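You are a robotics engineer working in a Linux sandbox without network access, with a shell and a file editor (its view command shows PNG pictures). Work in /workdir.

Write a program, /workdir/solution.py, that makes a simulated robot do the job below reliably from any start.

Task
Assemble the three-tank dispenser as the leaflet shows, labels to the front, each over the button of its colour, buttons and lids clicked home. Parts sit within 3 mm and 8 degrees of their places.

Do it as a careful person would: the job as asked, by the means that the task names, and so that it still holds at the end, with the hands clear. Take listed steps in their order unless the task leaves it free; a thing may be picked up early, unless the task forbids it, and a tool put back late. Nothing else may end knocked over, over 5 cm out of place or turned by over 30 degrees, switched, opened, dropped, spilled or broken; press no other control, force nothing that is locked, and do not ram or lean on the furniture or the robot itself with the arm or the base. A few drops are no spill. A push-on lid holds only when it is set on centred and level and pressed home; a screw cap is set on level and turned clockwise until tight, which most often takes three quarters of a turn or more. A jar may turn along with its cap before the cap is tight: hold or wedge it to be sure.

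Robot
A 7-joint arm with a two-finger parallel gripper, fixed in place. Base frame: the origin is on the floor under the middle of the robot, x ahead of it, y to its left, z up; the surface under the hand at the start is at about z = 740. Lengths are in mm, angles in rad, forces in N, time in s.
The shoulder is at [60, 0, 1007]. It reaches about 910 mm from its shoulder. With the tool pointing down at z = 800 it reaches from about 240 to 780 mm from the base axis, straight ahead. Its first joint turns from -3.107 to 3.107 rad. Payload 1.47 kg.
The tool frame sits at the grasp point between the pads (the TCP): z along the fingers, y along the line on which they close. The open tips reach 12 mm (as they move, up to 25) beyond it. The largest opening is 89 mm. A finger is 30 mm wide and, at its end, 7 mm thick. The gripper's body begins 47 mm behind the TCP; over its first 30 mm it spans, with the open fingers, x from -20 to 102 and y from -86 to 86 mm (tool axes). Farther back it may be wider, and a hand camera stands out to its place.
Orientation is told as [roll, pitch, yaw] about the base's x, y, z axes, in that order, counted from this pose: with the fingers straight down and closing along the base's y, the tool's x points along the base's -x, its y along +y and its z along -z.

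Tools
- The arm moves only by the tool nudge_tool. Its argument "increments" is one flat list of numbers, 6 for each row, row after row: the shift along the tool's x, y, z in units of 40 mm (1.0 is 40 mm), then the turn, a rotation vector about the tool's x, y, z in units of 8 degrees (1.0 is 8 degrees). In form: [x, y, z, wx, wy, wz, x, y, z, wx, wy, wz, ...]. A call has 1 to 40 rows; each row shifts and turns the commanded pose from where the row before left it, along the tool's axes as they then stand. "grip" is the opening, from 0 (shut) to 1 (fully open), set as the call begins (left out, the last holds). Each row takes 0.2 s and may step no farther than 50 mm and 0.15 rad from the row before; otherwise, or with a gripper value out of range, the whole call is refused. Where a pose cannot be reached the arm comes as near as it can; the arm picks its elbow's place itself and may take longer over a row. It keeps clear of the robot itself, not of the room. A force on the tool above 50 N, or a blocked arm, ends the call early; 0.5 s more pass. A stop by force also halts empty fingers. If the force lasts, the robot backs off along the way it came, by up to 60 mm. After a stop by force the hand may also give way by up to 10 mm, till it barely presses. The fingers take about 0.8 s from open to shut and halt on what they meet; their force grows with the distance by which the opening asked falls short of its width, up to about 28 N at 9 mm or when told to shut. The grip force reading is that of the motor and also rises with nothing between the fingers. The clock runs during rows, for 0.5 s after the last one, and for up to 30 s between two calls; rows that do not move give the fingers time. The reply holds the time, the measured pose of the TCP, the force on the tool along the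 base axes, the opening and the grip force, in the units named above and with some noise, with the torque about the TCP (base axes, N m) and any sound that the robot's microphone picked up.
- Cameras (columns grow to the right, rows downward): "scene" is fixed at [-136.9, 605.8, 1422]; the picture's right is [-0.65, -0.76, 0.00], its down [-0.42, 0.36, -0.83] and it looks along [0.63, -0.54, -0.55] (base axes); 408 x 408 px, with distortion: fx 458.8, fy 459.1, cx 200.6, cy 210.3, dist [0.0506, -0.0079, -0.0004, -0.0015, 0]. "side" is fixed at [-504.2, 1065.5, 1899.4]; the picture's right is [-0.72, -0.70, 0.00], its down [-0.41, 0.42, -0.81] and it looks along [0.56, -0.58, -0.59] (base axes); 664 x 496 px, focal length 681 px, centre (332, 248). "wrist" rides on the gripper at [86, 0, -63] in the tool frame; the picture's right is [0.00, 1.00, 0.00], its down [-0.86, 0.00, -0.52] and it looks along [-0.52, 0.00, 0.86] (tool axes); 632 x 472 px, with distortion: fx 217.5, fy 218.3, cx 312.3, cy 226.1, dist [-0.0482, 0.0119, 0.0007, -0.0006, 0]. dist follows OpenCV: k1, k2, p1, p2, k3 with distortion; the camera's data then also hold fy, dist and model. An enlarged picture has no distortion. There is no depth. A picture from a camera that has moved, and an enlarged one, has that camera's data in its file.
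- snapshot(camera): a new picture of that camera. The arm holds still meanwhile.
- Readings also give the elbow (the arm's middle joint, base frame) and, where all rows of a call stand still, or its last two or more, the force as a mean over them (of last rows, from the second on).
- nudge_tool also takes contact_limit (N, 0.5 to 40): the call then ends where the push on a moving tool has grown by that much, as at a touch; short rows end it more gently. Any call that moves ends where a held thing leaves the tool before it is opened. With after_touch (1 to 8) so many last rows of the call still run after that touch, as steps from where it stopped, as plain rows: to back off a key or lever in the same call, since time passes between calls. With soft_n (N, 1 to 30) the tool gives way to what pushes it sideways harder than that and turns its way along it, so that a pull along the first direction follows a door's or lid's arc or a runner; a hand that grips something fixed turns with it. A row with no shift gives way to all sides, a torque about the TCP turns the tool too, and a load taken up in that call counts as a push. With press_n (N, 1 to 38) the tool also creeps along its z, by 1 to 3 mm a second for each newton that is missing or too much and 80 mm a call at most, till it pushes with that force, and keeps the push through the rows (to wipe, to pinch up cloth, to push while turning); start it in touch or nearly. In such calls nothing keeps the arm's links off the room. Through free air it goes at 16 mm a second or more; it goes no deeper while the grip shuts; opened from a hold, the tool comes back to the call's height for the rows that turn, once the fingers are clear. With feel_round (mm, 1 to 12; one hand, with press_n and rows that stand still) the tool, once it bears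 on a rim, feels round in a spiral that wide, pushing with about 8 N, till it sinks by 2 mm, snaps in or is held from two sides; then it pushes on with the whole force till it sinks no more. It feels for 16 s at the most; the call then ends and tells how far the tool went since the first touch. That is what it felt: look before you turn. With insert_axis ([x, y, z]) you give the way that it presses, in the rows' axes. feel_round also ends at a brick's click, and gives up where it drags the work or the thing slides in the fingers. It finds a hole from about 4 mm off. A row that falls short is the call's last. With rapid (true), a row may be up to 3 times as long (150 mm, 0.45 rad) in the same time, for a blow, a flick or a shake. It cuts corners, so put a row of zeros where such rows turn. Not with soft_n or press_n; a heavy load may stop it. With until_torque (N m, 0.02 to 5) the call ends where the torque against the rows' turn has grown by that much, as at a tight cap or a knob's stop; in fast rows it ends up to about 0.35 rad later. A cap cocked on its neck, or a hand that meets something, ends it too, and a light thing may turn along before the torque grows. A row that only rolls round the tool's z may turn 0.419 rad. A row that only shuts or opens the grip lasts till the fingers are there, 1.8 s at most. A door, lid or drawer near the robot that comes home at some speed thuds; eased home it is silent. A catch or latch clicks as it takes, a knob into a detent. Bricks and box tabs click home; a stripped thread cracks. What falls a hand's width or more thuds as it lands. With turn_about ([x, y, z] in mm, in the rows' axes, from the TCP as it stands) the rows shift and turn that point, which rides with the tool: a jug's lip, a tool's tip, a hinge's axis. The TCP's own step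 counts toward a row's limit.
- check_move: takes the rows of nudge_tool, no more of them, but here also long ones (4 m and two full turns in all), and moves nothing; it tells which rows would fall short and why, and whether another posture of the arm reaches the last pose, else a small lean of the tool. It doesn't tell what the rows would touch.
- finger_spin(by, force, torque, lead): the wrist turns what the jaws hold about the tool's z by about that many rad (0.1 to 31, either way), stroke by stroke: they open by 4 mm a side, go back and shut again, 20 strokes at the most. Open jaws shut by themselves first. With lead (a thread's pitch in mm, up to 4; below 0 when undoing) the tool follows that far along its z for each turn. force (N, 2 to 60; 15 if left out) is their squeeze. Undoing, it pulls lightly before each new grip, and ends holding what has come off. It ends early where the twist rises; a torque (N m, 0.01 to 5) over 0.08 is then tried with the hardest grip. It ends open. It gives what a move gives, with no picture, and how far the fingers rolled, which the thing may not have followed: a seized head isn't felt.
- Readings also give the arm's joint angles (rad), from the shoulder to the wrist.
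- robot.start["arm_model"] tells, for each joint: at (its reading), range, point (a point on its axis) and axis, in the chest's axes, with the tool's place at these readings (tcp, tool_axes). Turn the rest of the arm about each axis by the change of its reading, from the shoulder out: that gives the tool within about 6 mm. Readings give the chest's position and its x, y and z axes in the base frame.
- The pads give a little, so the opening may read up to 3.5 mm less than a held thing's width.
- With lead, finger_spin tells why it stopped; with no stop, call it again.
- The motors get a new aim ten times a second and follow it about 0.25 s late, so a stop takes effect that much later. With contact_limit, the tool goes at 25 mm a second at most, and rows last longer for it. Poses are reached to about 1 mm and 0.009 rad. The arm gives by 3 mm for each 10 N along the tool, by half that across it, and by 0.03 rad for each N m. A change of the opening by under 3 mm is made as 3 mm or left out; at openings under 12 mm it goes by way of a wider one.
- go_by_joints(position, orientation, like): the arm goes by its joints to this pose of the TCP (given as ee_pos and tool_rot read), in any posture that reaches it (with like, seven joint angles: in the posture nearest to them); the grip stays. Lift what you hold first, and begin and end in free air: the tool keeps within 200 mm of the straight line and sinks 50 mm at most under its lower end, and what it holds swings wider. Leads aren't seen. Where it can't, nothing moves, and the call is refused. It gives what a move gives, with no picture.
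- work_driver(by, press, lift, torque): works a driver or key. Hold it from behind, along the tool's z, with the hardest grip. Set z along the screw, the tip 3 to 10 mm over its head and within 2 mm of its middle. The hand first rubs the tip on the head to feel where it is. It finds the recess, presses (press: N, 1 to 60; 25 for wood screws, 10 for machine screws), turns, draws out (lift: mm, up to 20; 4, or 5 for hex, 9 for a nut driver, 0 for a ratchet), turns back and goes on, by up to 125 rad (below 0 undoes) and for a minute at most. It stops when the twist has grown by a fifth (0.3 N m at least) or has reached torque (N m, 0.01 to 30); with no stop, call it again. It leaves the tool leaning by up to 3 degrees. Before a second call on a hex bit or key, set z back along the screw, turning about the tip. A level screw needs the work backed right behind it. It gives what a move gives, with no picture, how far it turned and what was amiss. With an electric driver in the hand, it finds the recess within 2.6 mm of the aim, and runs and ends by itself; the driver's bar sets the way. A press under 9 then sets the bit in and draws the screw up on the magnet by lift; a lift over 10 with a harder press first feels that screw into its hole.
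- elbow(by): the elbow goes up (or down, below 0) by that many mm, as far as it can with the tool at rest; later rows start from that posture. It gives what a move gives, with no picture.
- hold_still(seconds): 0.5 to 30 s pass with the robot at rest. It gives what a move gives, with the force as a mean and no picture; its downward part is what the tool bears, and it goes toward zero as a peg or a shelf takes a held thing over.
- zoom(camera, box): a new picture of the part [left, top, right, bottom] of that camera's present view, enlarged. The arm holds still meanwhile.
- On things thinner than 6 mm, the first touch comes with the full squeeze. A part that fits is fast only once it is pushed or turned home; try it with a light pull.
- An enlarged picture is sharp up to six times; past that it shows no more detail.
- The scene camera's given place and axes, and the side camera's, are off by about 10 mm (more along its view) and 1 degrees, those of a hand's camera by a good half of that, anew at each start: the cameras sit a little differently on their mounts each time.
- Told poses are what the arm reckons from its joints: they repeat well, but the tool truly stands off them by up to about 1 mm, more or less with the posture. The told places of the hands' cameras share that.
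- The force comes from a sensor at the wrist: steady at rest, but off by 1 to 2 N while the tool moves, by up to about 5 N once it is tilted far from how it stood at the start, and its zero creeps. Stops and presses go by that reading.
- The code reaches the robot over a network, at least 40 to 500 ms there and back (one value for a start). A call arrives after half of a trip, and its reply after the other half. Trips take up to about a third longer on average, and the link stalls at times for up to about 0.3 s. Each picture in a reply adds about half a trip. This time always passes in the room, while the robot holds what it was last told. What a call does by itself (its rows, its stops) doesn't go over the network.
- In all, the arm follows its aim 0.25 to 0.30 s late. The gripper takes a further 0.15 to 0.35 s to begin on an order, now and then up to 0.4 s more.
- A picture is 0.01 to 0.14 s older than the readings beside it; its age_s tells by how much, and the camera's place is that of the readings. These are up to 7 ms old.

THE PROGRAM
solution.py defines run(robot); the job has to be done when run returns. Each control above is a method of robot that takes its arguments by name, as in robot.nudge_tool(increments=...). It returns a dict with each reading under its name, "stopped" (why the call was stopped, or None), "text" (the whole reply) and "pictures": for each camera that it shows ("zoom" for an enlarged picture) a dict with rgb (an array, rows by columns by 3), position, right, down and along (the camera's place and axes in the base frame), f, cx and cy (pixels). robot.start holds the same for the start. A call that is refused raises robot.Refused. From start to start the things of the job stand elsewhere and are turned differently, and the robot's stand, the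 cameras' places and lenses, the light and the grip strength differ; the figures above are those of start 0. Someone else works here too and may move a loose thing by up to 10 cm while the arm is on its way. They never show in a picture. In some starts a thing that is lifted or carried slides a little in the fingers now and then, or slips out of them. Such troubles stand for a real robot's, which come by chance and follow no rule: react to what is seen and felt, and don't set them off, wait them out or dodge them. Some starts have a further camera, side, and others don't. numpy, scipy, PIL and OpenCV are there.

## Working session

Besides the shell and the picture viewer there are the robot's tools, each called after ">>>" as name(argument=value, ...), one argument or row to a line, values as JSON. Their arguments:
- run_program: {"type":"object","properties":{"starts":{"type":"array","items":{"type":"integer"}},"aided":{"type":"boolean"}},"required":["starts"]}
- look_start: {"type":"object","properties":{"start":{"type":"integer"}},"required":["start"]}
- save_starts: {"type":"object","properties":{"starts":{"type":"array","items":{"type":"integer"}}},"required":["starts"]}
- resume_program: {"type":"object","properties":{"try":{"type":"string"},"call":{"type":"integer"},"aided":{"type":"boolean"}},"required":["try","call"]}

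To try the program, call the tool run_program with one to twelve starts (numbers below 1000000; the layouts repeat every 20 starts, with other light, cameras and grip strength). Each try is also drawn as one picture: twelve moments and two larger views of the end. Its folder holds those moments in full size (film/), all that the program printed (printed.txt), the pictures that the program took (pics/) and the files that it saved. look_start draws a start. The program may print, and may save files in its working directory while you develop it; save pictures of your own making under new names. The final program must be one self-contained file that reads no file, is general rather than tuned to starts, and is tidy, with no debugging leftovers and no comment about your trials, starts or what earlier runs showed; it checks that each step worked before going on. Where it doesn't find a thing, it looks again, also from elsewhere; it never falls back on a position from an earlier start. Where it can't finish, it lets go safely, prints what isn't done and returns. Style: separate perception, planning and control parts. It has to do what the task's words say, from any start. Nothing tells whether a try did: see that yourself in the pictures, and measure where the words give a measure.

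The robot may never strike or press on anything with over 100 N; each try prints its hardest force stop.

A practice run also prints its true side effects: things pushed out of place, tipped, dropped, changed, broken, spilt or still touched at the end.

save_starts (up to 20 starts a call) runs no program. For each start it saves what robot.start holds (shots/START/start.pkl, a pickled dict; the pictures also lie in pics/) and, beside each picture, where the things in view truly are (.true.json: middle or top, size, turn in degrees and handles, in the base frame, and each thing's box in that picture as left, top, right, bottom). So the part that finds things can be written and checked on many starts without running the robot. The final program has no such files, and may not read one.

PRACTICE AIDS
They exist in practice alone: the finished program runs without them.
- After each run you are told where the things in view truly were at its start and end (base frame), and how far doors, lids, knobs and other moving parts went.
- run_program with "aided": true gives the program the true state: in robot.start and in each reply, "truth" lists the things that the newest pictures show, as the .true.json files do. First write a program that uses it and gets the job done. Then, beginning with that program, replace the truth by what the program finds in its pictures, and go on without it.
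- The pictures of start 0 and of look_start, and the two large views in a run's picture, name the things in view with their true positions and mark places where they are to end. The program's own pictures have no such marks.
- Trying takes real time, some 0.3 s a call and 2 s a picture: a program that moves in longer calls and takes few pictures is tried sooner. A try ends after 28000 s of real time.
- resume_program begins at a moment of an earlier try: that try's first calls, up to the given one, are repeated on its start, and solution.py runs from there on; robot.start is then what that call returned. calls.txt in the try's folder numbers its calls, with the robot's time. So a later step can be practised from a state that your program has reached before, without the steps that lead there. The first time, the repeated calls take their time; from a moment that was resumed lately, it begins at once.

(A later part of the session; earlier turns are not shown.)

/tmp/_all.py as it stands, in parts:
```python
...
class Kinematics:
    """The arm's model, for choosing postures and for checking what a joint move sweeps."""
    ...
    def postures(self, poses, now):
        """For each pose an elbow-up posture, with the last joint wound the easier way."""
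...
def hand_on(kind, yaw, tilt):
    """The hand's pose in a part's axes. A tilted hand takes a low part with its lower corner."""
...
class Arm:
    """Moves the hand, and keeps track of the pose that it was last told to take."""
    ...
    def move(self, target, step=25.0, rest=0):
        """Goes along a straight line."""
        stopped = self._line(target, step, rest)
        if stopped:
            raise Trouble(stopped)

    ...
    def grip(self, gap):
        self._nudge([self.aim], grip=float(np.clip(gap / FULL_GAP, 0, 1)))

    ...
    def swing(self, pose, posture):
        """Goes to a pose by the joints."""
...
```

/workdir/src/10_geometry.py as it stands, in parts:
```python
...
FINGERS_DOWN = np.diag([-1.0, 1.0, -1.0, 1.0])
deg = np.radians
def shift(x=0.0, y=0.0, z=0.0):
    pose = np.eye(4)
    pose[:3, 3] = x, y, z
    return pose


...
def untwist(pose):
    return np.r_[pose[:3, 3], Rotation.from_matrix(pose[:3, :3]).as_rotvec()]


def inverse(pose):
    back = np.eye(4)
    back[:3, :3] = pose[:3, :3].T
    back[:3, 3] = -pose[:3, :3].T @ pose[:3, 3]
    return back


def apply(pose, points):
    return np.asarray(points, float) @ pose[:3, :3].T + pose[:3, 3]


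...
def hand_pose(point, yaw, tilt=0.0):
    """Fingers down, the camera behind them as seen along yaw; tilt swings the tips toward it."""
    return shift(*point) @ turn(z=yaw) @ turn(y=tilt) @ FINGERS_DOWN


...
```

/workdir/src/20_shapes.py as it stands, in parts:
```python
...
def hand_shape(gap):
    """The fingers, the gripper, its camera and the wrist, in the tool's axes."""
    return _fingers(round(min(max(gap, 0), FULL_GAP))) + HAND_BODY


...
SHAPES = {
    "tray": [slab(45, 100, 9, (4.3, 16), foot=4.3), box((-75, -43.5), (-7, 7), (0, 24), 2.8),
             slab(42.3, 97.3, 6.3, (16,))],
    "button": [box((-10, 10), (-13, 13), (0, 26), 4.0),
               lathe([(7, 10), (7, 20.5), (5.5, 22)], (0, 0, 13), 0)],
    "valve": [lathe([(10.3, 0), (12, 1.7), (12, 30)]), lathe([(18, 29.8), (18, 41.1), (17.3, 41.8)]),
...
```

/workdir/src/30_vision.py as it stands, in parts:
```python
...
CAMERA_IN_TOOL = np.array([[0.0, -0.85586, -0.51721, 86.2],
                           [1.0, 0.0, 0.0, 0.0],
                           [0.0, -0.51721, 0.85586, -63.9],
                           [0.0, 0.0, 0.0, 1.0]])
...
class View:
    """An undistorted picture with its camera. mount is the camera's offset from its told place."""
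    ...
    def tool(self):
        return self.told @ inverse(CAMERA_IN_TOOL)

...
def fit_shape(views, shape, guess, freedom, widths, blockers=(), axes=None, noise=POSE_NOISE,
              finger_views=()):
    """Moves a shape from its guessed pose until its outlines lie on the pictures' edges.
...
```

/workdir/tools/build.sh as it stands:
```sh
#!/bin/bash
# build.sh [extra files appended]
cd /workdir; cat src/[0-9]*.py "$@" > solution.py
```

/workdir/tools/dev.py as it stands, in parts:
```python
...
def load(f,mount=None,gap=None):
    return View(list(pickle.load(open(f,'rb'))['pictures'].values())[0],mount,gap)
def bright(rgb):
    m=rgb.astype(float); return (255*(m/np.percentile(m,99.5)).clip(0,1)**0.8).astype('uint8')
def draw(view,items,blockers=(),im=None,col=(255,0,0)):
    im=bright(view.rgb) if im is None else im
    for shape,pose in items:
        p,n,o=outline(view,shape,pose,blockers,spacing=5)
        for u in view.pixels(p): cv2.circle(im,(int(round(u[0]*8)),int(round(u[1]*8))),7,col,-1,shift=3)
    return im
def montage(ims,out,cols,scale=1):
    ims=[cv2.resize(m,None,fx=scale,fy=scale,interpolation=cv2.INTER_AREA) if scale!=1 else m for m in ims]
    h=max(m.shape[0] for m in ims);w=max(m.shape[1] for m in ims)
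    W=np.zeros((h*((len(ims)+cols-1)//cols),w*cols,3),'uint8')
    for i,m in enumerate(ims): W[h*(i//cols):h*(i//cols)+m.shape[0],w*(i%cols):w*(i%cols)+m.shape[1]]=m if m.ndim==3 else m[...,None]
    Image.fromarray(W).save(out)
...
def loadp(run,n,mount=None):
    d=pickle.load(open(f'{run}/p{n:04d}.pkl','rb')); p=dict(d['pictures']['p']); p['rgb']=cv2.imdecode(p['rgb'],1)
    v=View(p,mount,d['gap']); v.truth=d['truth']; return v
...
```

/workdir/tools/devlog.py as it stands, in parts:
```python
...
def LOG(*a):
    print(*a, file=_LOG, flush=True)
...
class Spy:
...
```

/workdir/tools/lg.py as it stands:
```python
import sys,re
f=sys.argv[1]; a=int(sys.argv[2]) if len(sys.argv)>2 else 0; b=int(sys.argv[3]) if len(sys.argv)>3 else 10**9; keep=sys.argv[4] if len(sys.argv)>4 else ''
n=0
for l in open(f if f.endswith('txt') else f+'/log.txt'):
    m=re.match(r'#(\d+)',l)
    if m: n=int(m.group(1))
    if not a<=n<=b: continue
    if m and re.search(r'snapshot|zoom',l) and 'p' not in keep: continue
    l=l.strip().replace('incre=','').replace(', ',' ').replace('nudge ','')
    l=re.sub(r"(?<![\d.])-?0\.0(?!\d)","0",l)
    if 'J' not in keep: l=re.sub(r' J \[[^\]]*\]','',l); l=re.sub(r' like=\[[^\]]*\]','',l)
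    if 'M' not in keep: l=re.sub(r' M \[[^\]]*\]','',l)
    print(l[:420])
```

```bash
cd /workdir && for s in 2 4 5 6; do echo == $s; grep -B4 REFUSED runs/015_start$s/log.txt | grep -E 'REFUSED|nudge|go_by' | grep -B1 REFUSED | grep -v '^--' | sed -E 's/.*-> [0-9.]+ (\[[^]]*\] \[[^]]*\]).* gap ([0-9.]+).*(J \[[^]]*\]).*/   at \1 \2 \3/; s/, / /g; s/it found.*//' | awk '!s[$0]++' | head -12; done; python3 - <<'E'
import pickle
s=pickle.load(open('/workdir/shots/0/start.pkl','rb')); print(s['arm_model'])
E
```

```text
== 2
   at [389.7 -98.8 1009.2] [0.1 5.0 -0.3] 88.8 J [-0.94 -0.46 0.55 2.27 0.2 1.35 2.65]
#32 REFUSED go_by_joints {'position': [336.82 -8.56 987.02] 'orientation': [-0.0 -0.21 -0.0] 'like': [-0.65 -1.03 0.47 2.72 0.5 1.23 2.66]} 
#32 REFUSED go_by_joints {'position': [295.79 -8.39 1030.8] 'orientation': [-0.0 -0.21 -0.0] 'like': [-0.66 -1.18 0.35 2.66 0.43 1.45 2.64]} 
#32 REFUSED go_by_joints {'position': [247.92 -8.2 1081.87] 'orientation': [-0.0 -0.21 -0.0] 'like': [-0.67 -1.27 0.22 2.55 0.33 1.67 2.62]} 
   at [238.4 -317.2 897.9] [-0.2 0.0 1.5] 26.0 J [-1.0 -0.26 -0.05 2.53 -0.02 0.88 2.07]
#114 REFUSED go_by_joints {'position': [346.73 24.77 914.1] 'orientation': [-0.0 0.0 -0.0] 'like': [-0.82 -0.86 0.83 2.68 0.64 1.21 2.68]} 
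== 4
   at [603.7 -222.1 938.1] [0.1 0.1 -60.1] 12.0 J [-0.41 0.42 0.03 1.57 -0.01 1.15 -2.48]
#249 REFUSED go_by_joints {'position': [550.15 -5.26 976.0] 'orientation': [0.0 0.0 -0.01] 'like': [1.81 -0.64 -1.53 1.9 -0.66 1.34 -2.66]} 
== 5
   at [673.5 192.6 958.1] [-0.1 0.0 18.3] 49.9 J [0.81 0.8 -0.87 1.15 0.58 1.43 2.84]
#1046 REFUSED go_by_joints {'position': [449.65 24.49 1005.8] 'orientation': [-0.0 -0.0 0.0] 'like': [-1.26 -0.71 1.03 2.19 0.6 1.4 2.67]} 
== 6
   at [439.1 -50.7 1007.6] [0.1 5.3 0.6] 88.8 J [-1.26 -0.46 0.96 2.14 0.35 1.38 2.68]
#32 REFUSED go_by_joints {'position': [384.87 39.23 985.58] 'orientation': [-0.0 -0.21 0.01] 'like': [-0.79 -0.96 0.72 2.59 0.68 1.21 2.68]} 
#32 REFUSED go_by_joints {'position': [343.84 38.91 1029.36] 'orientation': [-0.0 -0.21 0.01] 'like': [-0.78 -1.12 0.59 2.56 0.62 1.43 2.66]} 
#32 REFUSED go_by_joints {'position': [295.97 38.53 1080.44] 'orientation': [-0.0 -0.21 0.01] 'like': [-0.78 -1.23 0.43 2.48 0.53 1.65 2.64]} 
   at [499.7 35.0 952.6] [0.1 0.0 0.6] 40.0 J [-1.5 -0.65 1.35 2.13 0.67 1.26 2.69]
#38 REFUSED go_by_joints {'position': [317.42 -65.85 894.33] 'orientation': [-0.0 0.0 -0.08] 'like': [-0.75 -0.73 0.5 2.81 0.38 1.03 2.65]} 
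   at [558.8 215.3 1096.1] [0.1 31.0 -179.8] 40.0 J [0.21 -0.14 0.26 2.01 -0.28 0.8 0.62]
#67 REFUSED go_by_joints {'position': [317.38 -65.78 894.33] 'orientation': [-0.0 -0.0 -0.08] 'like': [-0.76 -0.74 0.51 2.81 0.39 1.04 2.65]} 
   at [559.5 215.5 1096.5] [-0.1 30.8 -180.0] 40.4 J [0.2 -0.14 0.27 2.01 -0.28 0.8 0.62]
#96 REFUSED go_by_joints {'position': [317.55 -65.65 894.33] 'orientation': [-0.0 0.0 -0.09] 'like': [-0.77 -0.74 0.52 2.81 0.4 1.04 2.65]} 
   at [447.2 -4.8 895.5] [0.3 1.6 -0.2] 40.0 J [-1.24 -0.42 1.17 2.4 0.46 0.99 2.76]
#188 REFUSED go_by_joints {'position': [317.68 -65.58 894.33] 'orientation': [-0.0 0.0 -0.09] 'like': [-0.77 -0.74 0.52 2.81 0.4 1.04 2.65]} 
{'at': [1.14267, -0.54803, -0.47316, 2.09021, -0.24086, 1.54654, -2.40454], 'range': [[-3.05433, 3.05433], [-2.02458, 2.05949], [-3.05433, 3.05433], [-0.05236, 3.15905], [-3.05433, 3.05433], [-1.65806, 3.10669], [-3.05433, 3.05433]], 'point': [[60.0, 0.0, 0.0], [60.0, 0.0, 0.0], [-3.4, -138.9, 250.1], [35.0, -112.5, 274.4], [302.3, 104.8, 342.5], [302.3, 104.8, 342.5], [358.9, 155.9, 245.7]], 'axis': [[0.0, 0.0, 1.0], [-0.9098, 0.4151, 0.0], [-0.2163, -0.474, 0.8536], [-0.6483, 0.7234, 0.2374], [0.7411, 0.6711, -0.0211], [-0.6713, 0.7412, -0.0011], [0.0031, 0.0013, -1.0]], 'slides': [False, False, False, False, False, False, False], 'tcp': [359.4, 156.1, 95.9], 'tool_axes': [[-1.0, 0.0011, -0.0031], [0.0011, 1.0, 0.0013], [0.0031, 0.0013, -1.0]]}
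```

```bash
cd /workdir && for s in 3 5; do echo == $s; n=$(grep -m1 'held thing left' runs/015_start$s/log.txt | sed -E 's/^#([0-9]+).*/\1/'); python3 tools/lg.py runs/015_start$s $((n-4)) $((n+4)) p | cut -c1-250; done; for s in 1 2; do echo == $s; n=$(grep -A200 -m1 'PICK tray' runs/015_start$s/log.txt | grep -m1 'grip=0.0' | sed -E 's/^#([0-9]+).*/\1/'); python3 tools/lg.py runs/015_start$s $((n)) $((n+17)) p | cut -c1-230; done
```

```text
== 3
#139 [0 0 45.0 0 0 0 6] conta=6.0 -> 206.7 [433.1 -207.1 766.9] [0 0.1 -4.5] F [-0.5 -0.1 -0.2] gap 39.9 0
#140 [0 0 0 0 0 0 1] grip=0 -> 207.9 [432.8 -206.9 766.7] [0 0.1 -4.5] F [-0.65 -0.04 -0.18] gap 25.9 27.3
#141 zoom [257 269 372 354] T green push button [445.0 -208.0 753.0] rel [-12.3 -0.1 13.7] yaw -94.0 tilt 90
gripped 0.9 68 [ 0.03 -0.19  0.61 -0.   -0.11  0.11]
#142 [0 0 -130.0 0 0 0 6] -> 209.9 [432.7 -207.5 897.6] [0 0.2 -4.4] F [-0.3 0.1 -0.5] gap 25.9 28.0
#143 go_by posit=[447.57 75.59 912.7] orien=[0 0 0] -> 216.4 [450.3 67.9 915.2] [0.1 0.3 -10.5] F [-0.3 0.1 -0.1] gap 0 22.4 the held thing left the tool; the commanded pose is now the measured o heard:thud
TROUBLE the held thing left the tool; the commanded pose is now the measured one
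#144 [0 0 0 0 0 0 2] -> 217.4 [450.5 67.6 915.1] [0.1 0.3 -10.5] F [-0.24 0.11 -0.14] gap 0 22.2
#145 [0 0 0 0 0 0 1] grip=0.39 -> 218.8 [450.4 67.6 915.1] [0.1 0.3 -10.5] F [-0.26 0.12 -0.13] gap 34.6 0
#146 snapshot  T valve [376.0 50.0 770.0] rel [69.2 -31.1 145.4] yaw -29.0 tilt 0
===== button 0
#147 [0 0 0 0 0 0 1] grip=1.0 -> 220.8 [450.4 67.6 915.1] [0.1 0.3 -10.5] F [-0.27 0.13 -0.13] gap 88.9 0
== 5
#231 [0 0 45.0 0 0 0 6] conta=6.0 -> 345.7 [318.9 -250.4 767.7] [0 0.2 -5.4] F [0.2 0 -0.1] gap 40.0 0
#232 [0 0 0 0 0 0 1] grip=0 -> 347.2 [318.9 -250.4 767.8] [0 0.2 -5.4] F [0.03 0.08 0.03] gap 26.0 28.2
#233 zoom [250 246 368 333] T pink push button [334.0 -252.0 753.0] rel [-15.2 -0.2 14.8] yaw -95.0 tilt 90
gripped 0.97 75 [-0.27  0.27  0.12 -0.   -0.17  0.04]
#234 [0 0 -130.0 0 0 0 6] -> 349.3 [318.3 -250.0 898.0] [0.1 0.3 -5.4] F [0 0 -0.2] gap 26.0 28.5
#235 go_by posit=[447.37 -135.76 913.8] orien=[0 0 0] -> 351.3 [448.0 -135.9 914.3] [-0.4 0.3 0] F [0 0.1 0.1] gap 0 22.1 the held thing left the tool; the commanded pose is now the measured o heard:thud
TROUBLE the held thing left the tool; the commanded pose is now the measured one
#236 [0 0 0 0 0 0 2] -> 352.4 [447.8 -136.1 914.3] [-0.4 0.3 0] F [0.06 0.06 -0.01] gap 0 22.6  heard:thud thud
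#237 [0 0 0 0 0 0 1] grip=0.39 -> 353.8 [447.8 -136.1 914.3] [-0.4 0.3 0] F [0.08 0.07 0] gap 34.8 0.1
#238 snapshot  T yellow push button [510.0 -55.0 824.0] rel [-62.7 81.7 89.4] yaw -90.0 tilt 90
===== button 2
#239 [0 0 0 0 0 0 1] grip=1.0 -> 355.9 [447.8 -136.1 914.3] [-0.4 0.3 0] F [0.06 0.08 0.02] gap 88.9 0
== 1
#67 [0 0 0 0 0 0 1] grip=0 -> 141.4 [422.3 193.8 768.2] [0 0.2 -33.4] F [-0.19 0.02 0.22] gap 14.0 28.2
#68 zoom [135 200 474 453] T drip tray [465.0 165.0 752.0] rel [-51.6 -0.5 16.0] yaw -123.0 tilt 0
gripped 0.84 208 [-0.39 -0.15 -0.1  -0.   -0.17  0.28]
#69 [0 0 -130.0 0 0 0 6] -> 143.8 [422.0 193.9 898.6] [-0.1 0.3 -33.3] F [0 -0.1 -0.7] gap 14.0 27.9
#70 go_by posit=[433.21 -54.3 903.2] orien=[0 0 -0.01] -> 150.1 [432.9 -55.0 903.5] [0.1 0 -0.3] F [-0.2 0.2 -1.2] gap 14.0 28.4
#71 [-0.4 0 118.0 0 0 0 15] conta=6.0 -> 155.7 [433.3 -54.9 784.2] [0.1 0 -0.2] F [0.1 0.1 -0.5] gap 14.0 27.9
#72 [0 0 0 0 0 0 2] -> 156.9 [433.0 -54.6 784.3] [0.1 0 -0.2] F [-0.11 0 -0.67] gap 14.0 28.2
#73 zoom [131 206 477 465] T drip tray [484.0 -55.0 768.0] rel [-51.0 -0.3 16.3] yaw -90.0 tilt 0
hold 0.75 205 [-0.11  0.24 -0.08  0.11  0.08  0.05] [0.17 0.28 0.19 0.1  0.2  0.13]
seat 0.88 41 [-0.18 -0.25 -0.11 -0.   -0.    0.01]
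#74 [-2.9 -0.4 10.6 0.1 -0.1 0 1] -> 158.5 [435.7 -55.0 774.2] [0 0 -0.2] F [-0.1 0.2 -0.9] gap 14.0 27.8
#75 [-0.2 0.2 -0.2 0.1 0.1 0.1 1] -> 159.4 [435.6 -55.0 774.1] [0 0 -0.2] F [-0.3 0.1 -0.8] gap 14.0 27.6
#76 [-0.3 0.2 -0.3 0.1 0.1 0.1 1] -> 160.4 [435.7 -54.9 774.7] [-0.3 0.5 -0.7] F [-0.2 -0.3 -0.9] gap 14.0 28.0
#77 [-85.4 0.8 -0.3 0 0 0 35] conta=5.0 -> 162.2 [441.4 -54.6 774.7] [-0.1 0.7 -0.9] F [-0.4 0 -0.5] gap 14.0 27.8 stopped in row 5: the force on the tool changed by as much as was aske
felt: short 75.7 side [75.71 -0.16 -0.12]
#78 [0 0 0 0 0 0 2] -> 163.4 [440.4 -54.5 774.1] [-0.2 0.2 -0.6] F [-1.14 0.24 -0.8] gap 14.0 28.2
#79 [-3.0 0.1 0 0 0 0 3] -> 164.7 [442.1 -54.3 773.8] [-0.3 0.3 -1.3] F [-5.44 1.19 0.25] gap 14.0 28.2
#80 [-3.0 0.3 -0.2 0 0 0 3] -> 166.1 [443.0 -53.5 773.8] [-0.2 0.4 -1.5] F [-8.38 2.33 1.12] gap 14.5 28.0
#81 [-1.7 0.5 -0.4 0 0 0 3] -> 167.4 [444.1 -52.9 773.7] [-0.2 0.7 -1.7] F [-10.0 2.82 1.01] gap 14.5 28.5
#82 [-3.0 0.6 -0.4 0 0 0 3] -> 168.8 [445.7 -52.7 773.7] [-0.1 0.8 -1.9] F [-11.14 3.17 0.82] gap 14.8 27.7
#83 [-3.0 0.7 -0.3 0 0 0 3] -> 170.2 [447.9 -51.3 773.5] [0 1.0 -2.0] F [-13.47 5.16 0.98] gap 15.2 28.2
#84 [-3.0 1.1 -0.4 0 0 0 3] -> 171.6 [451.8 -51.6 773.6] [0 1.0 -2.1] F [-10.8 2.31 -0.51] gap 16.0 28.0
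== 2
#60 [0 0 0 0 0 0 1] grip=0 -> 129.3 [264.5 226.1 769.7] [0 8.0 31.1] F [0.14 -0.12 0.3] gap 14.0 28.1
#61 zoom [127 188 507 472] T drip tray [307.0 252.0 752.0] rel [-51.8 0.2 10.6] yaw -59.0 tilt 0
gripped 0.72 209 [ 0.01  0.16  0.07 -0.   -0.02  0.19]
#62 [18.1 0 -128.7 0 0 0 6] -> 131.9 [263.7 226.4 900.0] [-0.1 8.1 31.1] F [0 -0.3 -1.1] gap 14.0 28.0
#63 go_by posit=[284.6 -55.55 904.7] orien=[0 0.14 0] -> 133.7 [284.7 -55.2 904.7] [-0.2 8.2 -0.1] F [0.3 0.2 -0.8] gap 14.0 28.2
#64 [-16.5 0 116.8 0 0 0 15] conta=6.0 -> 139.3 [284.0 -55.2 786.6] [-0.1 7.9 -0.2] F [0.2 -0.1 -0.7] gap 14.0 27.5
#65 [0 0 0 0 0 0 2] -> 140.5 [284.1 -55.2 786.8] [-0.1 7.9 -0.2] F [0.14 -0.12 -0.77] gap 14.0 28.2
#66 zoom [123 183 510 472] T drip tray [334.0 -56.0 769.0] rel [-51.9 -0.6 10.8] yaw -90.0 tilt 0
hold 0.72 203 [ 0.43 -0.02  0.1   0.08 -0.05 -0.03] [0.16 0.29 0.16 0.1  0.17 0.14]
seat 0.89 25 [ 0.06 -0.14 -0.06 -0.   -0.    0.02]
#67 [-4.1 -0.1 10.1 0.1 0.1 0 1] -> 142.2 [287.3 -55.4 776.3] [-0.2 7.9 -0.3] F [-0.1 -0.1 -0.7] gap 14.0 28.2
#68 [-84.1 0.2 -11.9 0 0 0 34] conta=5.0 -> 143.9 [292.7 -54.7 776.6] [-0.1 8.0 -0.5] F [-0.1 0 -0.7] gap 14.0 28.1 stopped in row 5: the force on the tool changed by as much as was aske
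felt: short 75.6 side [75.55 -0.99 -0.51]
#69 [0 0 0 0 0 0 2] -> 145.2 [292.1 -55.7 776.1] [-0.1 8.1 -0.3] F [-1.4 0.2 -0.76] gap 14.0 27.8
#70 [-3.0 0.1 -0.4 0 0 0 3] -> 146.6 [293.2 -55.0 776.0] [-0.1 8.3 -0.7] F [-5.44 0.94 0.04] gap 14.0 27.2
#71 [-2.9 0.2 -0.6 0 0 0 3] -> 148.1 [294.6 -54.0 775.7] [-0.1 8.4 -1.1] F [-8.21 1.53 0.4] gap 14.4 27.9
#72 [-1.6 0.3 -0.5 0 0 0 3] -> 149.5 [295.7 -53.6 775.5] [0 8.6 -1.3] F [-10.45 2.61 0.65] gap 14.4 28.4
#73 [-2.9 0.6 -0.7 0 0 0 3] -> 151.1 [297.6 -52.4 775.8] [0.1 8.8 -1.4] F [-11.29 3.31 -0.07] gap 14.8 28.0
#74 [-2.9 0.7 -0.6 0 0 0 3] -> 152.5 [301.3 -52.6 775.6] [0.1 8.9 -1.5] F [-10.85 2.51 -0.82] gap 15.5 27.8
#75 [-3.0 0.5 -0.4 0 0 0 3] -> 154.0 [303.4 -50.9 775.3] [0.1 8.7 -1.4] F [-11.68 3.79 0.41] gap 16.0 27.4
#76 [-2.9 0.8 -0.7 0 0 0 3] -> 155.5 [305.6 -49.3 775.5] [0.2 8.9 -1.4] F [-13.55 5.7 0.61] gap 16.4 27.9
#77 [-2.9 1.2 -0.7 0 0 0 3] -> 157.0 [307.8 -47.7 775.6] [0.3 9.0 -1.4] F [-14.45 6.82 0.71] gap 17.2 28.1
```

```bash
cd /workdir && grep -v '^#' runs/015_start5/log.txt | sed -E 's/np.float64//g' | awk '/SURVEY/{n=gsub(/\(\x27/,"&"); print "SURVEY",n; next}{print}' | cut -c1-150 | head -90; grep -m1 SURVEY runs/015_start3/log.txt | sed -E 's/np.float64//g'
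```

```text
SURVEY 16
CAL [ 0.94  6.72 -5.05 -0.51  0.63  0.41] [549.77 -55.17 740.04] 0.17740422374043943
===== tray 1
PICK valve [404.09   5.31 740.04] cost 0.0 gap 26 [ -0.  -0. -60.]
  seen ((0.87), 1.0, 0.58, 0.01) [-1.93 -0.65  0.   -0.   -0.   -0.  ]
  gripped 0.83 90 [ 0.39  0.17 -0.14 -0.06 -0.   -0.49]
ASIDE valve [356.32 169.71 740.04]
  hold 0.81 90 [ 1.1  -0.08  0.71  0.02  0.02 -0.  ] [0.54 0.19 0.58 0.23 0.42 0.23]
PICK tray [426.66 341.09 740.04] cost 0.0 gap 28 [  0.  -0. 164.]
  seen ((0.61), 0.75, 0.09, 0.01) [ 7.78  5.77 -0.    0.    0.    0.5 ]
TROUBLE the fingers missed the tray
===== tray 1
SURVEY 16
PICK tray [383.98 297.59 740.04] cost 0.0 gap 28 [ -0.  -0. 165.]
TROUBLE something has been moved
===== tray 1
SURVEY 16
PICK tray [384.02 296.52 740.04] cost 0.0 gap 28 [ -0.   0. 166.]
TROUBLE something has been moved
===== button 0
SURVEY 16
PICK button [ 409.38 -310.95  740.04] cost 0.38 gap 40 [ -0.   0. -29.]
  seen ((0.98), 1.0, -0.12, 0.32) [-1.79 -0.34  0.    0.   -0.    0.86]
  gripped 0.94 74 [ 0.26 -0.03  0.02 -0.11 -0.23  0.18]
  hold 1.0 55 [ 1.65 -0.06  0.83 -0.   -0.85 -0.01] [0.43 0.28 0.4  0.28 0.72 0.22]
  seat 0.93 170 [-0.67  0.27 -0.22 -0.   -0.   -0.  ]
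  felt: short 8.8 side [ 8.85 -0.32 -0.12]
  pushed: short -2.1 force 28.4 clicks 1 side [-2.05  0.18 -1.22]
  placed 1.0 101 [-0.61 -0.26  0.78  0.07  0.12  0.1 ]
===== button 1
PICK button [ 386.64 -391.63  740.04] cost 0.0 gap 40 [-0. -0.  9.]
  seen ((0.99), 1.0, 0.01, 0.3) [-2.39  0.59 -0.    0.   -0.    0.09]
  gripped 0.97 73 [-0.28  0.41 -0.01  0.11  0.06  0.2 ]
  hold 0.99 57 [ 1.54 -0.28  0.47  0.02 -0.93 -0.05] [0.42 0.26 0.4  0.28 0.72 0.22]
  seat 0.94 152 [-1.5   0.4  -0.22  0.   -0.   -0.  ]
  felt: short 8.0 side [ 8.01  0.62 -0.66]
  pushed: short -1.9 force 18.1 clicks 1 side [-1.89  0.22 -0.96]
  placed 0.99 101 [-0.53 -0.1   0.76 -0.    0.05  0.1 ]
===== button 2
PICK button [ 327.58 -251.75  740.04] cost 0.47 gap 40 [-0. -0. -5.]
  seen ((1.0), 1.0, 0.06, 0.31) [-1.88  0.73  0.   -0.   -0.   -0.3 ]
  gripped 0.97 75 [-0.27  0.27  0.12 -0.   -0.17  0.04]
TROUBLE the held thing left the tool; the commanded pose is now the measured one
===== button 2
SURVEY 13
SURVEY 13
SURVEY 12
TROUBLE no button is in sight
===== button 2
SURVEY 13
SURVEY 13
SURVEY 12
TROUBLE no button is in sight
===== valve 0
SURVEY 13
SURVEY 13
SURVEY 12
PICK valve [ 540.33 -265.17  740.04] cost 0.0 gap 26 [ -0.  -0. -75.]
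  seen ((0.87), 1.0, 0.44, 0.0) [-1.01 -1.18  0.    0.    0.   -0.  ]
  gripped 0.81 88 [ 0.35  0.14  0.16 -0.17 -0.   -0.33]
  hold 0.86 71 [ 1.22 -0.2   0.66 -0.04  0.03  0.  ] [0.58 0.21 0.63 0.24 0.47 0.23]
  seat 0.77 451 [-0.96 -0.23 -0.51 -0.   -0.    0.  ]
  felt: short 1.7 side [-0.45 -0.4  -1.67]
  pushed: short 1.3 force 12.3 clicks 0 side [-1.65 -0.8  -1.27]
  placed 0.91 195 [ 0.51  0.75  0.86 -0.14  0.07  0.31]
===== valve 1
PICK valve [ 666.64 -145.67  740.04] cost 0.43 gap 26 [   0.   -8. -105.]
  seen ((0.92), 1.0, 0.39, 0.0) [-0.69 -1.35  0.   -0.   -0.    0.  ]
  gripped 0.94 106 [ 0.04 -0.2  -0.4   0.    0.08  0.22]
  hold 0.88 87 [ 0.66  0.14 -0.34  0.03  0.17  0.  ] [0.49 0.17 0.58 0.22 0.48 0.23]
  seat 0.72 493 [-1.09 -0.12 -0.8  -0.   -0.    0.05]
  felt: short 1.8 side [-0.85 -0.11 -1.77]
  pushed: short 1.3 force 24.0 clicks 0 side [-0.85 -0.01 -1.27]
  placed 0.91 196 [ 0.3  -0.43  1.47 -0.13  0.08 -0.11]
===== valve 2
TROUBLE no valve is in sight
===== valve 2
SURVEY 11
SURVEY 11
SURVEY 10
TROUBLE no valve is in sight
===== valve 2
SURVEY 11
SURVEY 11
SURVEY 10
TROUBLE no valve is in sight
===== ring 0
SURVEY 11
SURVEY 11
SURVEY 10
SURVEY [('tray', [405.0, 380.0], (0.62)), ('tank', [559.0, 286.0], (0.81)), ('tank', [544.0, 195.0], (0.77)), ('tank', [648.0, 391.0], (0.75)), ('lid', [551.0, -219.0], (0.86)), ('lid', [410.0, -411.0], (0.8)), ('lid', [448.0, -300.0], (0.79)), ('valve', [518.0, -446.0], (0.82)), ('valve', [566.0, -291.0], (0.77)), ('valve', [385.0, 55.0], (0.75)), ('button', [341.0, -233.0], (0.92)), ('button', [342.0, -341.0], (0.9)), ('button', [440.0, -208.0], (0.9)), ('ring', [678.0, 201.0], (0.89)), ('ring', [359.0, 148.0], (0.86)), ('ring', [671.0, 280.0], (0.85))]
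```

```bash
cd /workdir && grep -v '^#' runs/015_start5/log.txt | sed -E 's/np.float64//g' | grep -v SURVEY | grep -A12 '===== ring 0' | cut -c1-150;  n=$(grep -A200 -m1 'PICK ring' runs/015_start5/log.txt | grep -m1 'grip=0.0' | sed -E 's/^#([0-9]+).*/\1/'); python3 tools/lg.py runs/015_start5 $((n)) $((n+22)) p | cut -c1-200; grep -B1 -m3 'something has been' runs/015_start5/log.txt | grep '^#' | cut -c1-30;  grep -B1 'something has been' runs/015_start3/log.txt | grep '^#'| cut -c1-30; grep -B1 -m2 ' seen ' runs/015_start5/log.txt | grep '^#'
```

```text
===== ring 0
PICK ring [653.49  75.77 740.04] cost 0.0 gap 46 [  0.  -0. -30.]
  seen ((0.95), 1.0, -0.74, 0.03) [-2.18 -0.66  0.   -0.   -0.   -0.  ]
  gripped 0.65 185 [ 0.3  -0.13 -0.21 -0.    0.    0.05]
  hold 0.8 139 [ 2.77  0.16 -1.52 -0.01 -0.85 -0.  ] [0.52 0.12 0.66 0.27 0.68 0.23]
  seat 0.84 215 [-0.76 -0.37  0.04 -0.   -0.    0.03]
  felt: short 17.3 side [  0.46   0.22 -17.3 ]
  pushed: short 17.2 force 12.2 clicks 0 side [  0.16   0.22 -17.2 ]
  placed 0.74 275 [-4.27  1.29  1.32 -0.41 -1.06 -0.03]
===== ring 1
PICK ring [396.39  90.11 740.04] cost 0.0 gap 46 [ -0.  -0. -30.]
TROUBLE something has been moved
===== ring 1
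#772 [0 0 0 0 0 0 1] grip=0 -> 1034.0 [651.3 76.1 765.8] [0 0 -29.9] F [-0.06 -0.23 0.7] gap 28.3 28.0
#773 zoom [250 218 367 306] T seal ring [653.0 76.0 744.0] rel [-1.5 0.8 21.8] yaw 38.0 tilt 0
gripped 0.65 185 [ 0.3  -0.13 -0.21 -0.    0.    0.05]
#774 [0 0 -130.0 0 0 0 6] -> 1036.1 [650.7 75.9 895.2] [-0.1 0.1 -29.9] F [-0.1 -0.1 0] gap 28.3 27.6
#775 go_by posit=[499.22 24.81 945.8] orien=[0 0 0] -> 1039.2 [499.5 25.0 945.6] [0 -0.2 0] F [-0.2 0 0.5] gap 28.3 28.3
#776 [-50.0 0 30.0 0 0 0 8] conta=6.0 -> 1042.2 [548.9 25.0 915.3] [0.1 -0.2 0] F [-0.5 0 0.2] gap 28.3 27.6
#777 [0 0 10.0 0 0 0 2] conta=6.0 -> 1043.3 [548.5 24.7 905.4] [0 -0.2 0] F [0.1 -0.2 0.4] gap 28.3 28.4
#778 [0 0 0 0 0 0 2] -> 1044.4 [548.5 24.9 905.6] [0 -0.2 0] F [0.02 -0.08 0.34] gap 28.3 27.2
#779 zoom [231 194 386 310] T seal ring [550.0 25.0 883.0] rel [-1.4 0.1 22.6] yaw 68.0 tilt 0
hold 0.8 139 [ 2.77  0.16 -1.52 -0.01 -0.85 -0.  ] [0.52 0.12 0.66 0.27 0.68 0.23]
seat 0.84 215 [-0.76 -0.37  0.04 -0.   -0.    0.03]
#780 [3.2 -0.5 5.4 0 0.8 0 1] -> 1045.5 [545.6 24.1 900.4] [0 0.9 0] F [0 0 0.4] gap 28.3 27.8
#781 [-0.3 0.2 0 0 0 -0.1 1] -> 1046.4 [545.9 24.4 899.6] [0 0.9 0] F [0 -0.2 0.4] gap 28.3 28.0
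#782 [-0.4 0 26.2 0 0 0 11] conta=5.0 -> 1048.0 [545.6 24.2 894.7] [0 1.0 0] F [-0.5 -0.1 1.0] gap 28.3 28.3 stopped in row 5: the force on the tool changed by as much as was aske
felt: short 17.3 side [  0.46   0.22 -17.3 ]
#783 [0 0 0 0 0 0 2] -> 1049.1 [545.7 24.1 894.7] [0 0.9 0] F [-0.2 -0.03 0.42] gap 28.3 27.9
#784 [0 0 3.0 0 0 0 3] -> 1050.3 [546.0 24.2 894.7] [0 0.8 0] F [-3.07 -0.97 7.05] gap 28.3 27.3
#785 [0.6 -0.2 2.4 0 0 0 3] -> 1051.6 [545.8 24.2 894.6] [-0.1 0.5 0.3] F [-2.69 -1.88 9.96] gap 28.3 28.0
#786 [0.5 -0.4 1.1 0 0 0 3] -> 1052.9 [545.9 24.2 894.6] [0 0.5 0.4] F [-4.37 -1.16 12.49] gap 28.3 28.1
pushed: short 17.2 force 12.2 clicks 0 side [  0.16   0.22 -17.2 ]
#787 [-1.1 0.4 -5.1 0 -0.5 -0.3 3] -> 1054.2 [545.9 24.3 894.6] [0 0.5 0.4] F [-1.25 -0.49 3.08] gap 28.3 27.8
#788 [0.3 -0.1 -0.7 0 0 0 3] -> 1055.6 [546.0 24.3 894.5] [0 0.5 0.4] F [-1.07 -0.36 2.9] gap 28.3 28.2
#789 [0 0 0 0 0 0 1] grip=0.46 -> 1057.1 [545.6 24.0 893.4] [0 0.5 0.4] F [-0.15 -0.1 1.32] gap 41.1 0.2
#790 [0.4 0 -45.0 0 0 0 2] -> 1058.2 [544.9 24.1 938.4] [0 0.3 0.4] F [0 -0.3 0.2] gap 41.1 0.1
#791 zoom [256 177 362 255] T valve [551.0 25.0 838.0] rel [-6.6 0.9 100.4] yaw -125.0 tilt 0
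placed 0.74 275 [-4.27  1.29  1.32 -0.41 -1.06 -0.03]
===== ring 1
PICK ring [396.39  90.11 740.04] cost 0 gap 46 [ -0.  -0. -30.]
#792 [0 0 0 0 0 0 1] grip=0.52 -> 1060.2 [545.1 24.4 938.2] [0 0.3 0.5] F [-0.01 -0.12 0.32] gap 46.3 0
#793 go_by posit=[396.39 90.11 893.23] orien=[0 0 -0.52] -> 1063.0 [396.4 89.7 893.1] [0 0 -29.8] F [0 0 0.5] gap 46.3 0
#794 snapshot  T green push button [510.0 25.0 824.0] rel [-130.7 0.3 69.1] yaw -90.0 tilt 90
TROUBLE something has been moved
#93 snapshot  T drip tray [398
#124 snapshot  T drip tray [39
#794 snapshot  T green push bu
#42 snapshot  T valve [384.0, 
#73 snapshot  T valve [384.0, 
#104 snapshot  T valve [384.0,
#275 snapshot  T valve [564.0,
#306 snapshot  T valve [564.0,
#337 snapshot  T valve [564.0,
#368 snapshot  T valve [564.0,
#399 snapshot  T valve [564.0,
#430 snapshot  T valve [564.0,
#461 snapshot  T valve [564.0,
#492 snapshot  T valve [564.0,
#523 snapshot  T valve [564.0,
#42 zoom [249, 170, 369, 260] T valve [404.0, 5.0, 770.0] rel [-0.1, 0.1, 82.7] yaw 71.0 tilt 0
#58 zoom [163, 158, 453, 374] T pink label tank [572.0, 384.0, 785.0] rel [63.6, -80.4, 28.7] yaw -12.0 tilt 0
```

```bash
cd /workdir && cat > tools/v1.py <<'E'
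exec(open('/workdir/tools/dev.py').read())
r='runs/015_start5'; m,H,L=pickle.load(open(r+'/cal.pkl','rb'))
def canon(v,f=1400):
    c=inverse(v.tool)@v.told
    print(untwist(inverse(CAMERA_IN_TOOL)@c), v.f, v.centre)
    ys,xs=np.mgrid[:472,:632]; rays=np.dstack([(xs-316)/f,(ys-236)/f+.05,np.ones_like(xs)])
    return rays
ims=[]
for n in (773,779):
    v=loadp(r,n,m)
    f=fit_shape([v],SHAPES['ring'],v.tool@inverse(hand_on('ring',0,0)),(2,2,.01,0,0,0),(3,2,1.5,1,.7,.5,.4),noise=0.0); print(f.match,untwist(hand_on('ring',0,0)@inverse(v.tool)@f.pose))
    ims.append(draw(v,[(SHAPES['ring'],f.pose),(hand_shape(v.gap)[:4],v.tool)][:1]))
for n in (93,794):
    v=loadp(r,n,m); ims.append(bright(v.rgb))
montage(ims,'view/a.png',2,1)
E
python3 tools/v1.py
```

```text
0.77413456608677 [ 1.39 -0.16 -0.    0.    0.    0.  ]
0.7664473017717993 [ 1.45  0.28 -0.   -0.    0.    0.  ]
```

View /workdir/view/a.png

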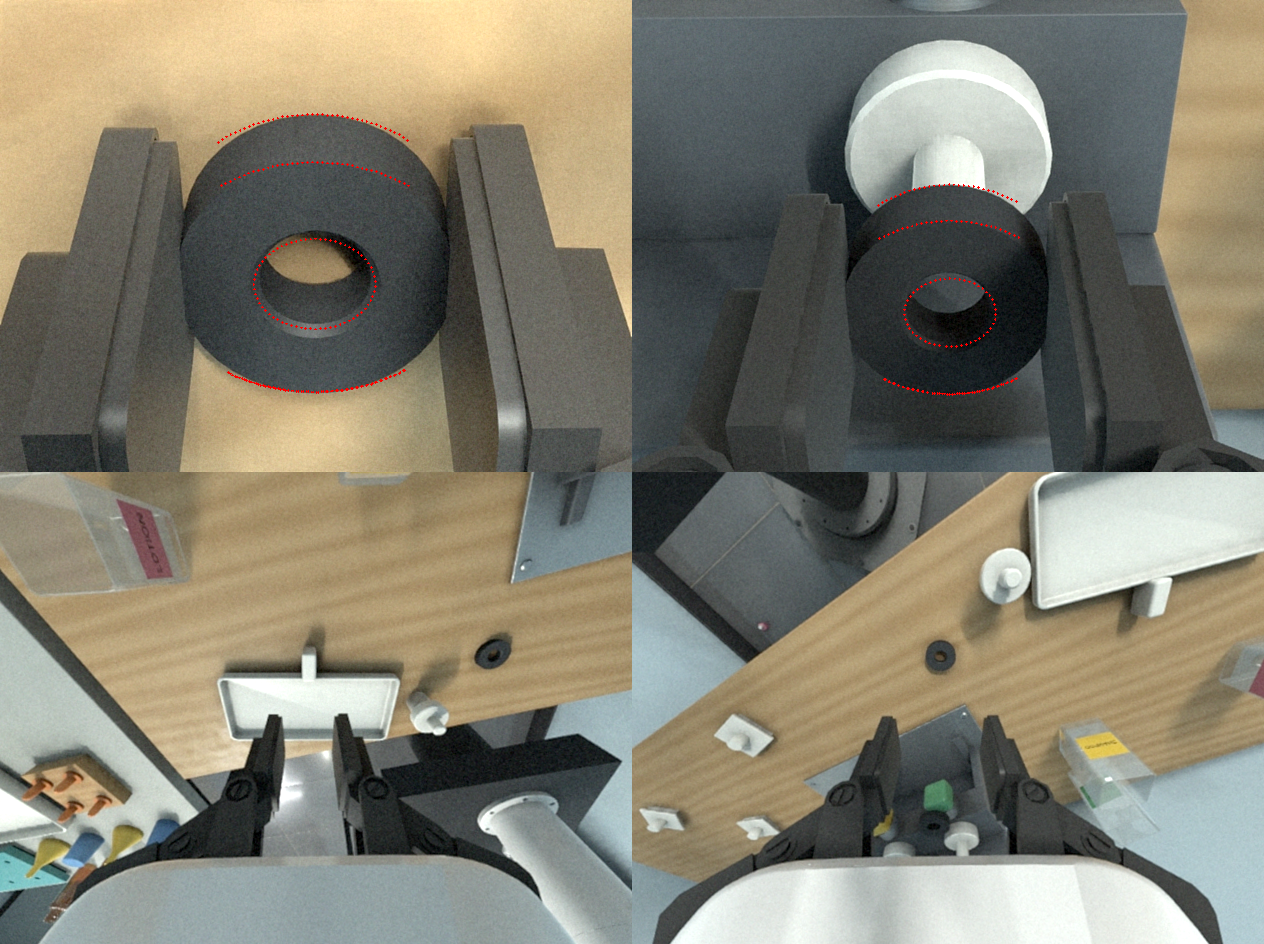

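```bash
cd /workdir && cat > tools/v2.py <<'E'
exec(open('/workdir/tools/dev.py').read())
for k in range(20):
    s=pickle.load(open(f'shots/{k}/start.pkl','rb')); T=shift(*s['ee_pos']); T[:3,:3]=Rotation.from_euler('xyz',s['tool_rot']).as_matrix(); T=T@FINGERS_DOWN
    p=s['pictures']['wrist']; v=View(p); c=inverse(T)@v.told
    print(k,c[:3,3],np.degrees(untwist(inverse(CAMERA_IN_TOOL)@c)[3:]),round(p['f'],1),p['rgb'].shape[:2],round(p['cx']),round(p['cy']),list(s['pictures']),s['ee_pos'],s['chest position'],np.round(s['arm_model']['point'][0]))
E
python3 tools/v2.py
```

```text
0 [ 86.14   0.16 -64.14] [ 0.05 -0.02 -0.06] 217.5 (472, 632) 312 226 ['scene', 'wrist', 'side'] [359.4, 155.9, 1102.8] [0.1, -0.0, 1007.0] [60.  0.  0.]
1 [ 86.57  -0.   -64.07] [ 0.02 -0.03 -0.  ] 217.5 (472, 632) 312 226 ['scene', 'wrist', 'side'] [449.8, -25.5, 1047.5] [-0.0, 0.1, 1006.9] [60.  0.  0.]
2 [ 86.3  -0.2 -64.2] [ 0.03 -0.02 -0.01] 217.5 (472, 632) 312 226 ['scene', 'wrist', 'side'] [335.6, -282.9, 1115.3] [-0.2, 0.1, 1007.1] [60.  0.  0.]
3 [ 85.8    0.33 -64.1 ] [ 0.02 -0.06 -0.07] 217.5 (472, 632) 312 226 ['scene', 'wrist', 'side'] [368.9, 385.9, 1083.1] [0.0, -0.1, 1006.8] [60.  0.  0.]
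4 [ 86.4   -0.17 -64.1 ] [ 0.04  0.01 -0.06] 217.5 (472, 632) 312 226 ['scene', 'wrist', 'side'] [455.3, -176.8, 1082.0] [-0.1, 0.1, 1007.0] [60.  0.  0.]
5 [ 87.6   0.1 -63.2] [ 0.04 -0.01 -0.09] 217.5 (472, 632) 312 226 ['scene', 'wrist', 'side'] [357.7, 57.1, 1149.2] [0.2, -0.2, 1006.9] [60.  0.  0.]
6 [ 86.3   0.3 -64.2] [-0.04 -0.1   0.03] 217.5 (472, 632) 312 226 ['scene', 'wrist', 'side'] [375.5, 362.1, 1114.0] [0.1, 0.1, 1006.8] [60.  0.  0.]
7 [ 85.7  -0.1 -63.6] [0.06 0.05 0.02] 217.5 (472, 632) 312 226 ['scene', 'wrist', 'side'] [330.3, 137.6, 1147.8] [0.0, -0.1, 1007.1] [60.  0.  0.]
8 [ 86.43   0.   -63.83] [-0.05  0.05  0.05] 217.5 (472, 632) 312 226 ['scene', 'wrist', 'side'] [389.8, 35.8, 1120.6] [0.0, -0.1, 1007.1] [60.  0.  0.]
9 [ 86.07   0.11 -63.87] [ 0.05 -0.03 -0.14] 217.5 (472, 632) 312 226 ['scene', 'wrist', 'side'] [475.9, -135.4, 1087.4] [-0.1, -0.2, 1007.1] [60.  0.  0.]
10 [ 85.83  -0.16 -64.03] [-0.04  0.05  0.09] 217.5 (472, 632) 312 226 ['scene', 'wrist', 'side'] [415.9, -83.5, 1095.1] [-0.0, 0.1, 1006.9] [60.  0.  0.]
11 [ 85.8   -0.07 -63.7 ] [ 0.01  0.08 -0.05] 217.5 (472, 632) 312 226 ['scene', 'wrist', 'side'] [290.5, 427.3, 1126.8] [0.0, -0.2, 1007.1] [60.  0.  0.]
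12 [ 86.14  -0.17 -63.95] [-0.02  0.04 -0.04] 217.5 (472, 632) 312 226 ['scene', 'wrist', 'side'] [382.5, 86.4, 1140.0] [0.2, -0.0, 1006.8] [60.  0.  0.]
13 [ 86.27   0.38 -64.07] [0.04 0.04 0.02] 217.5 (472, 632) 312 226 ['scene', 'wrist', 'side'] [439.4, -188.9, 1047.8] [-0.0, -0.0, 1007.1] [60.  0.  0.]
14 [ 86.44  -0.11 -63.79] [-0.07  0.08  0.04] 217.5 (472, 632) 312 226 ['scene', 'wrist', 'side'] [363.2, 287.5, 1095.0] [-0.0, -0.2, 1007.1] [60.  0.  0.]
15 [ 85.97   0.03 -63.97] [-0.01  0.04  0.01] 217.5 (472, 632) 312 226 ['scene', 'wrist', 'side'] [321.6, -165.2, 1137.0] [-0.0, 0.0, 1007.0] [60.  0.  0.]
16 [ 85.6   0.3 -63.8] [-0.01 -0.07  0.04] 217.5 (472, 632) 312 226 ['scene', 'wrist', 'side'] [362.5, 141.6, 1123.1] [-0.1, -0.1, 1006.9] [60.  0.  0.]
17 [ 86.3  -0.2 -63.7] [-0.04 -0.07 -0.03] 217.5 (472, 632) 312 226 ['scene', 'wrist', 'side'] [385.6, -255.7, 1146.2] [0.1, 0.1, 1006.9] [60.  0.  0.]
18 [ 86.3    0.27 -64.  ] [ 0.01 -0.03  0.  ] 217.5 (472, 632) 312 226 ['scene', 'wrist', 'side'] [250.9, -286.9, 1150.0] [0.1, -0.1, 1007.1] [60.  0.  0.]
19 [ 86.4   -0.31 -63.5 ] [-0.08  0.03 -0.03] 217.5 (472, 632) 312 226 ['scene', 'wrist', 'side'] [317.4, -314.7, 1071.2] [-0.0, -0.0, 1007.0] [60.  0.  0.]
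```

```bash
cd /workdir && cat > tools/v2.py <<'E'
exec(open('/workdir/tools/dev.py').read())
for r in ('runs/015_start5','runs/015_start4','runs/014_start0'):
    out=[];T=None
    for l in open(r+'/log.txt'):
        m=re.search(r'-> [\d.]+ (\[[^\]]*\]) (\[[^\]]*\])',l)
        if m: T=shift(*eval(m[1])); T[:3,:3]=Rotation.from_euler('xyz',eval(m[2]),degrees=True).as_matrix(); T=T@FINGERS_DOWN
        m=re.match(r'#(\d+) (zoom|snapshot)',l)
        if m and T is not None and len(out)<120:
            p=pickle.load(open(f'{r}/p{int(m[1]):04d}.pkl','rb'))['pictures']['p']; out.append(apply(inverse(T),p['position']))
    out=np.array(out); print(r,out.mean(0),out.std(0)); print(out[::12].T)
print(p.keys())
E
python3 tools/v2.py
```

```text
runs/015_start5 [ 87.5   -0.11 -63.03] [0.29 0.36 0.32]
[[ 87.58  87.51  86.95  87.18  88.24  87.89  87.57  87.59  88.22  87.55]
 [ -0.12   0.02  -0.04   0.07  -1.61   0.58   0.07   0.57  -0.65   0.08]
 [-62.9  -62.88 -63.1  -63.06 -63.75 -62.83 -61.77 -63.05 -63.53 -63.04]]
runs/015_start4 [ 86.35  -0.07 -64.01] [0.17 0.29 0.23]
[[ 86.47  86.53  86.15  86.11  86.51]
 [  0.45   0.17   0.07  -0.12  -0.02]
 [-64.44 -64.21 -64.1  -63.65 -63.35]]
runs/014_start0 [ 86.34   0.01 -63.84] [0.24 0.3  0.26]
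[[ 86.52  86.36  85.91  86.29  86.59  86.12  85.98  86.28  86.79  86.19]
 [  0.07   0.08   0.36  -0.08   0.15   0.07   0.66  -0.31   0.98  -0.15]
 [-63.95 -63.73 -63.9  -63.7  -63.95 -63.9  -64.4  -63.8  -63.75 -63.95]]
dict_keys(['position', 'right', 'down', 'along', 'f', 'cx', 'cy', 'age_s', 'rgb'])
```

```bash
cd /workdir && cat > tools/x3.py <<'E'
def run(robot):
    robot=Spy(robot); arm=Arm(robot); K=Kinematics(robot.start)
    def show(tag,T):
        e=untwist(inverse(T)@arm.pose); LOG('>>',tag,T[:3,3].round(),'err',np.linalg.norm(e[:3]).round(1),np.degrees(np.linalg.norm(e[3:])).round(1),'J',arm.angles)
    def go(x,y,z,yaw,tilt=0):
        T=hand_pose((x,y,z),deg(yaw),deg(tilt))
        try: arm.move(T,20)
        except Trouble as t: LOG('>> T',t)
        show(f'yaw {yaw} tilt {tilt}',T)
    def reset(x,y,z,yaw):
        T=hand_pose((x,y,z),deg(yaw)); a,c=K.postures([T],arm.angles); arm.swing(T,a[0]); show('reset',T)
    arm.grip(0)
    Z=1090
    reset(450,0,Z,-90)
    for yaw in (-45,-20,-10,0,10,20,30,45): go(450,0,Z,yaw)
    go(450,0,Z,0); go(450,0,Z,-90)
    reset(450,100,Z,-90)
    go(450,100,930,-90); go(450,100,930,0)
    go(450,-135,930,0); go(380,-135,930,0); go(300,-55,930,0); go(270,0,930,0); go(340,25,930,0);go(600,105,980,0); go(600,-135,980,0); go(380,-135,930,0); go(330,-320,930,0); go(330,-320,930,30); go(330,-320,930,90)
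    go(380,-135,930,0); go(400,250,930,0); go(400,250,930,-90); go(400,250,930,-175)
    LOG('>> other winding')
    go(400,250,930,100); go(400,250,930,30); go(450,100,930,0); go(450,-135,930,0); go(350,-300,930,0); go(300,-55,930,0)
    T=hand_pose((300,-55,930),deg(-60))
    r=robot.r.check_move(increments=list(untwist(inverse(arm.aim)@T)/np.repeat([40,deg(8)],3))); LOG('>>',r)
E
tools/build.sh tools/devlog.py tools/x3.py
```

```text
(no output)
```

>>> run_program(
  starts=[0],
  aided=true,
)

```text
start 0: the program ran to its end; ended at 97 s after 37 calls; force stops 1, the hardest at 68 N; side effects: none; picture: runs/016_start0/film.png
truly, at the start (base frame, mm): drip tray middle [389.0, 252.0, 752.0], turned -90.0 degrees; valve middle [565.0, -281.0, 770.0], turned -42.0 degrees; seal ring middle [609.0, 182.0, 744.0], turned -131.0 degrees; green label tank middle [624.0, 259.0, 785.0], turned -110.0 degrees; valve middle [444.0, -61.0, 770.0], turned -110.0 degrees; seal ring middle [650.0, 98.0, 744.0], turned -12.0 degrees; yellow label tank middle [508.0, 134.0, 785.0], turned -65.0 degrees; valve middle [359.0, -106.0, 770.0], turned 175.0 degrees; seal ring middle [433.0, 106.0, 744.0], turned 165.0 degrees; pink label tank middle [541.0, 374.0, 785.0], turned -121.0 degrees; green push button middle [387.0, -326.0, 753.0], turned -69.0 degrees; tank lid middle [385.0, -176.0, 752.0], turned -136.0 degrees; yellow push button middle [443.0, -314.0, 753.0], turned -86.0 degrees; tank lid middle [492.0, -243.0, 752.0], turned -107.0 degrees; pink push button middle [422.0, -248.0, 753.0], turned -103.0 degrees; tank lid middle [439.0, -430.0, 752.0], turned 105.0 degrees
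truly, at the end (base frame, mm): drip tray middle [389.0, 252.0, 752.0], turned -90.0 degrees; valve middle [565.0, -281.0, 770.0], turned -42.0 degrees; seal ring middle [609.0, 182.0, 744.0], turned -131.0 degrees; green label tank middle [624.0, 259.0, 785.0], turned -110.0 degrees; valve middle [444.0, -61.0, 770.0], turned -110.0 degrees; seal ring middle [650.0, 98.0, 744.0], turned -12.0 degrees; yellow label tank middle [508.0, 134.0, 785.0], turned -65.0 degrees; valve middle [359.0, -106.0, 770.0], turned 175.0 degrees; seal ring middle [433.0, 106.0, 744.0], turned 165.0 degrees; pink label tank middle [541.0, 374.0, 785.0], turned -121.0 degrees; green push button middle [387.0, -326.0, 753.0], turned -69.0 degrees; tank lid middle [385.0, -176.0, 752.0], turned -136.0 degrees; yellow push button middle [443.0, -314.0, 753.0], turned -86.0 degrees; tank lid middle [492.0, -243.0, 752.0], turned -107.0 degrees; pink push button middle [422.0, -248.0, 753.0], turned -103.0 degrees; tank lid middle [439.0, -430.0, 752.0], turned 105.0 degrees
```

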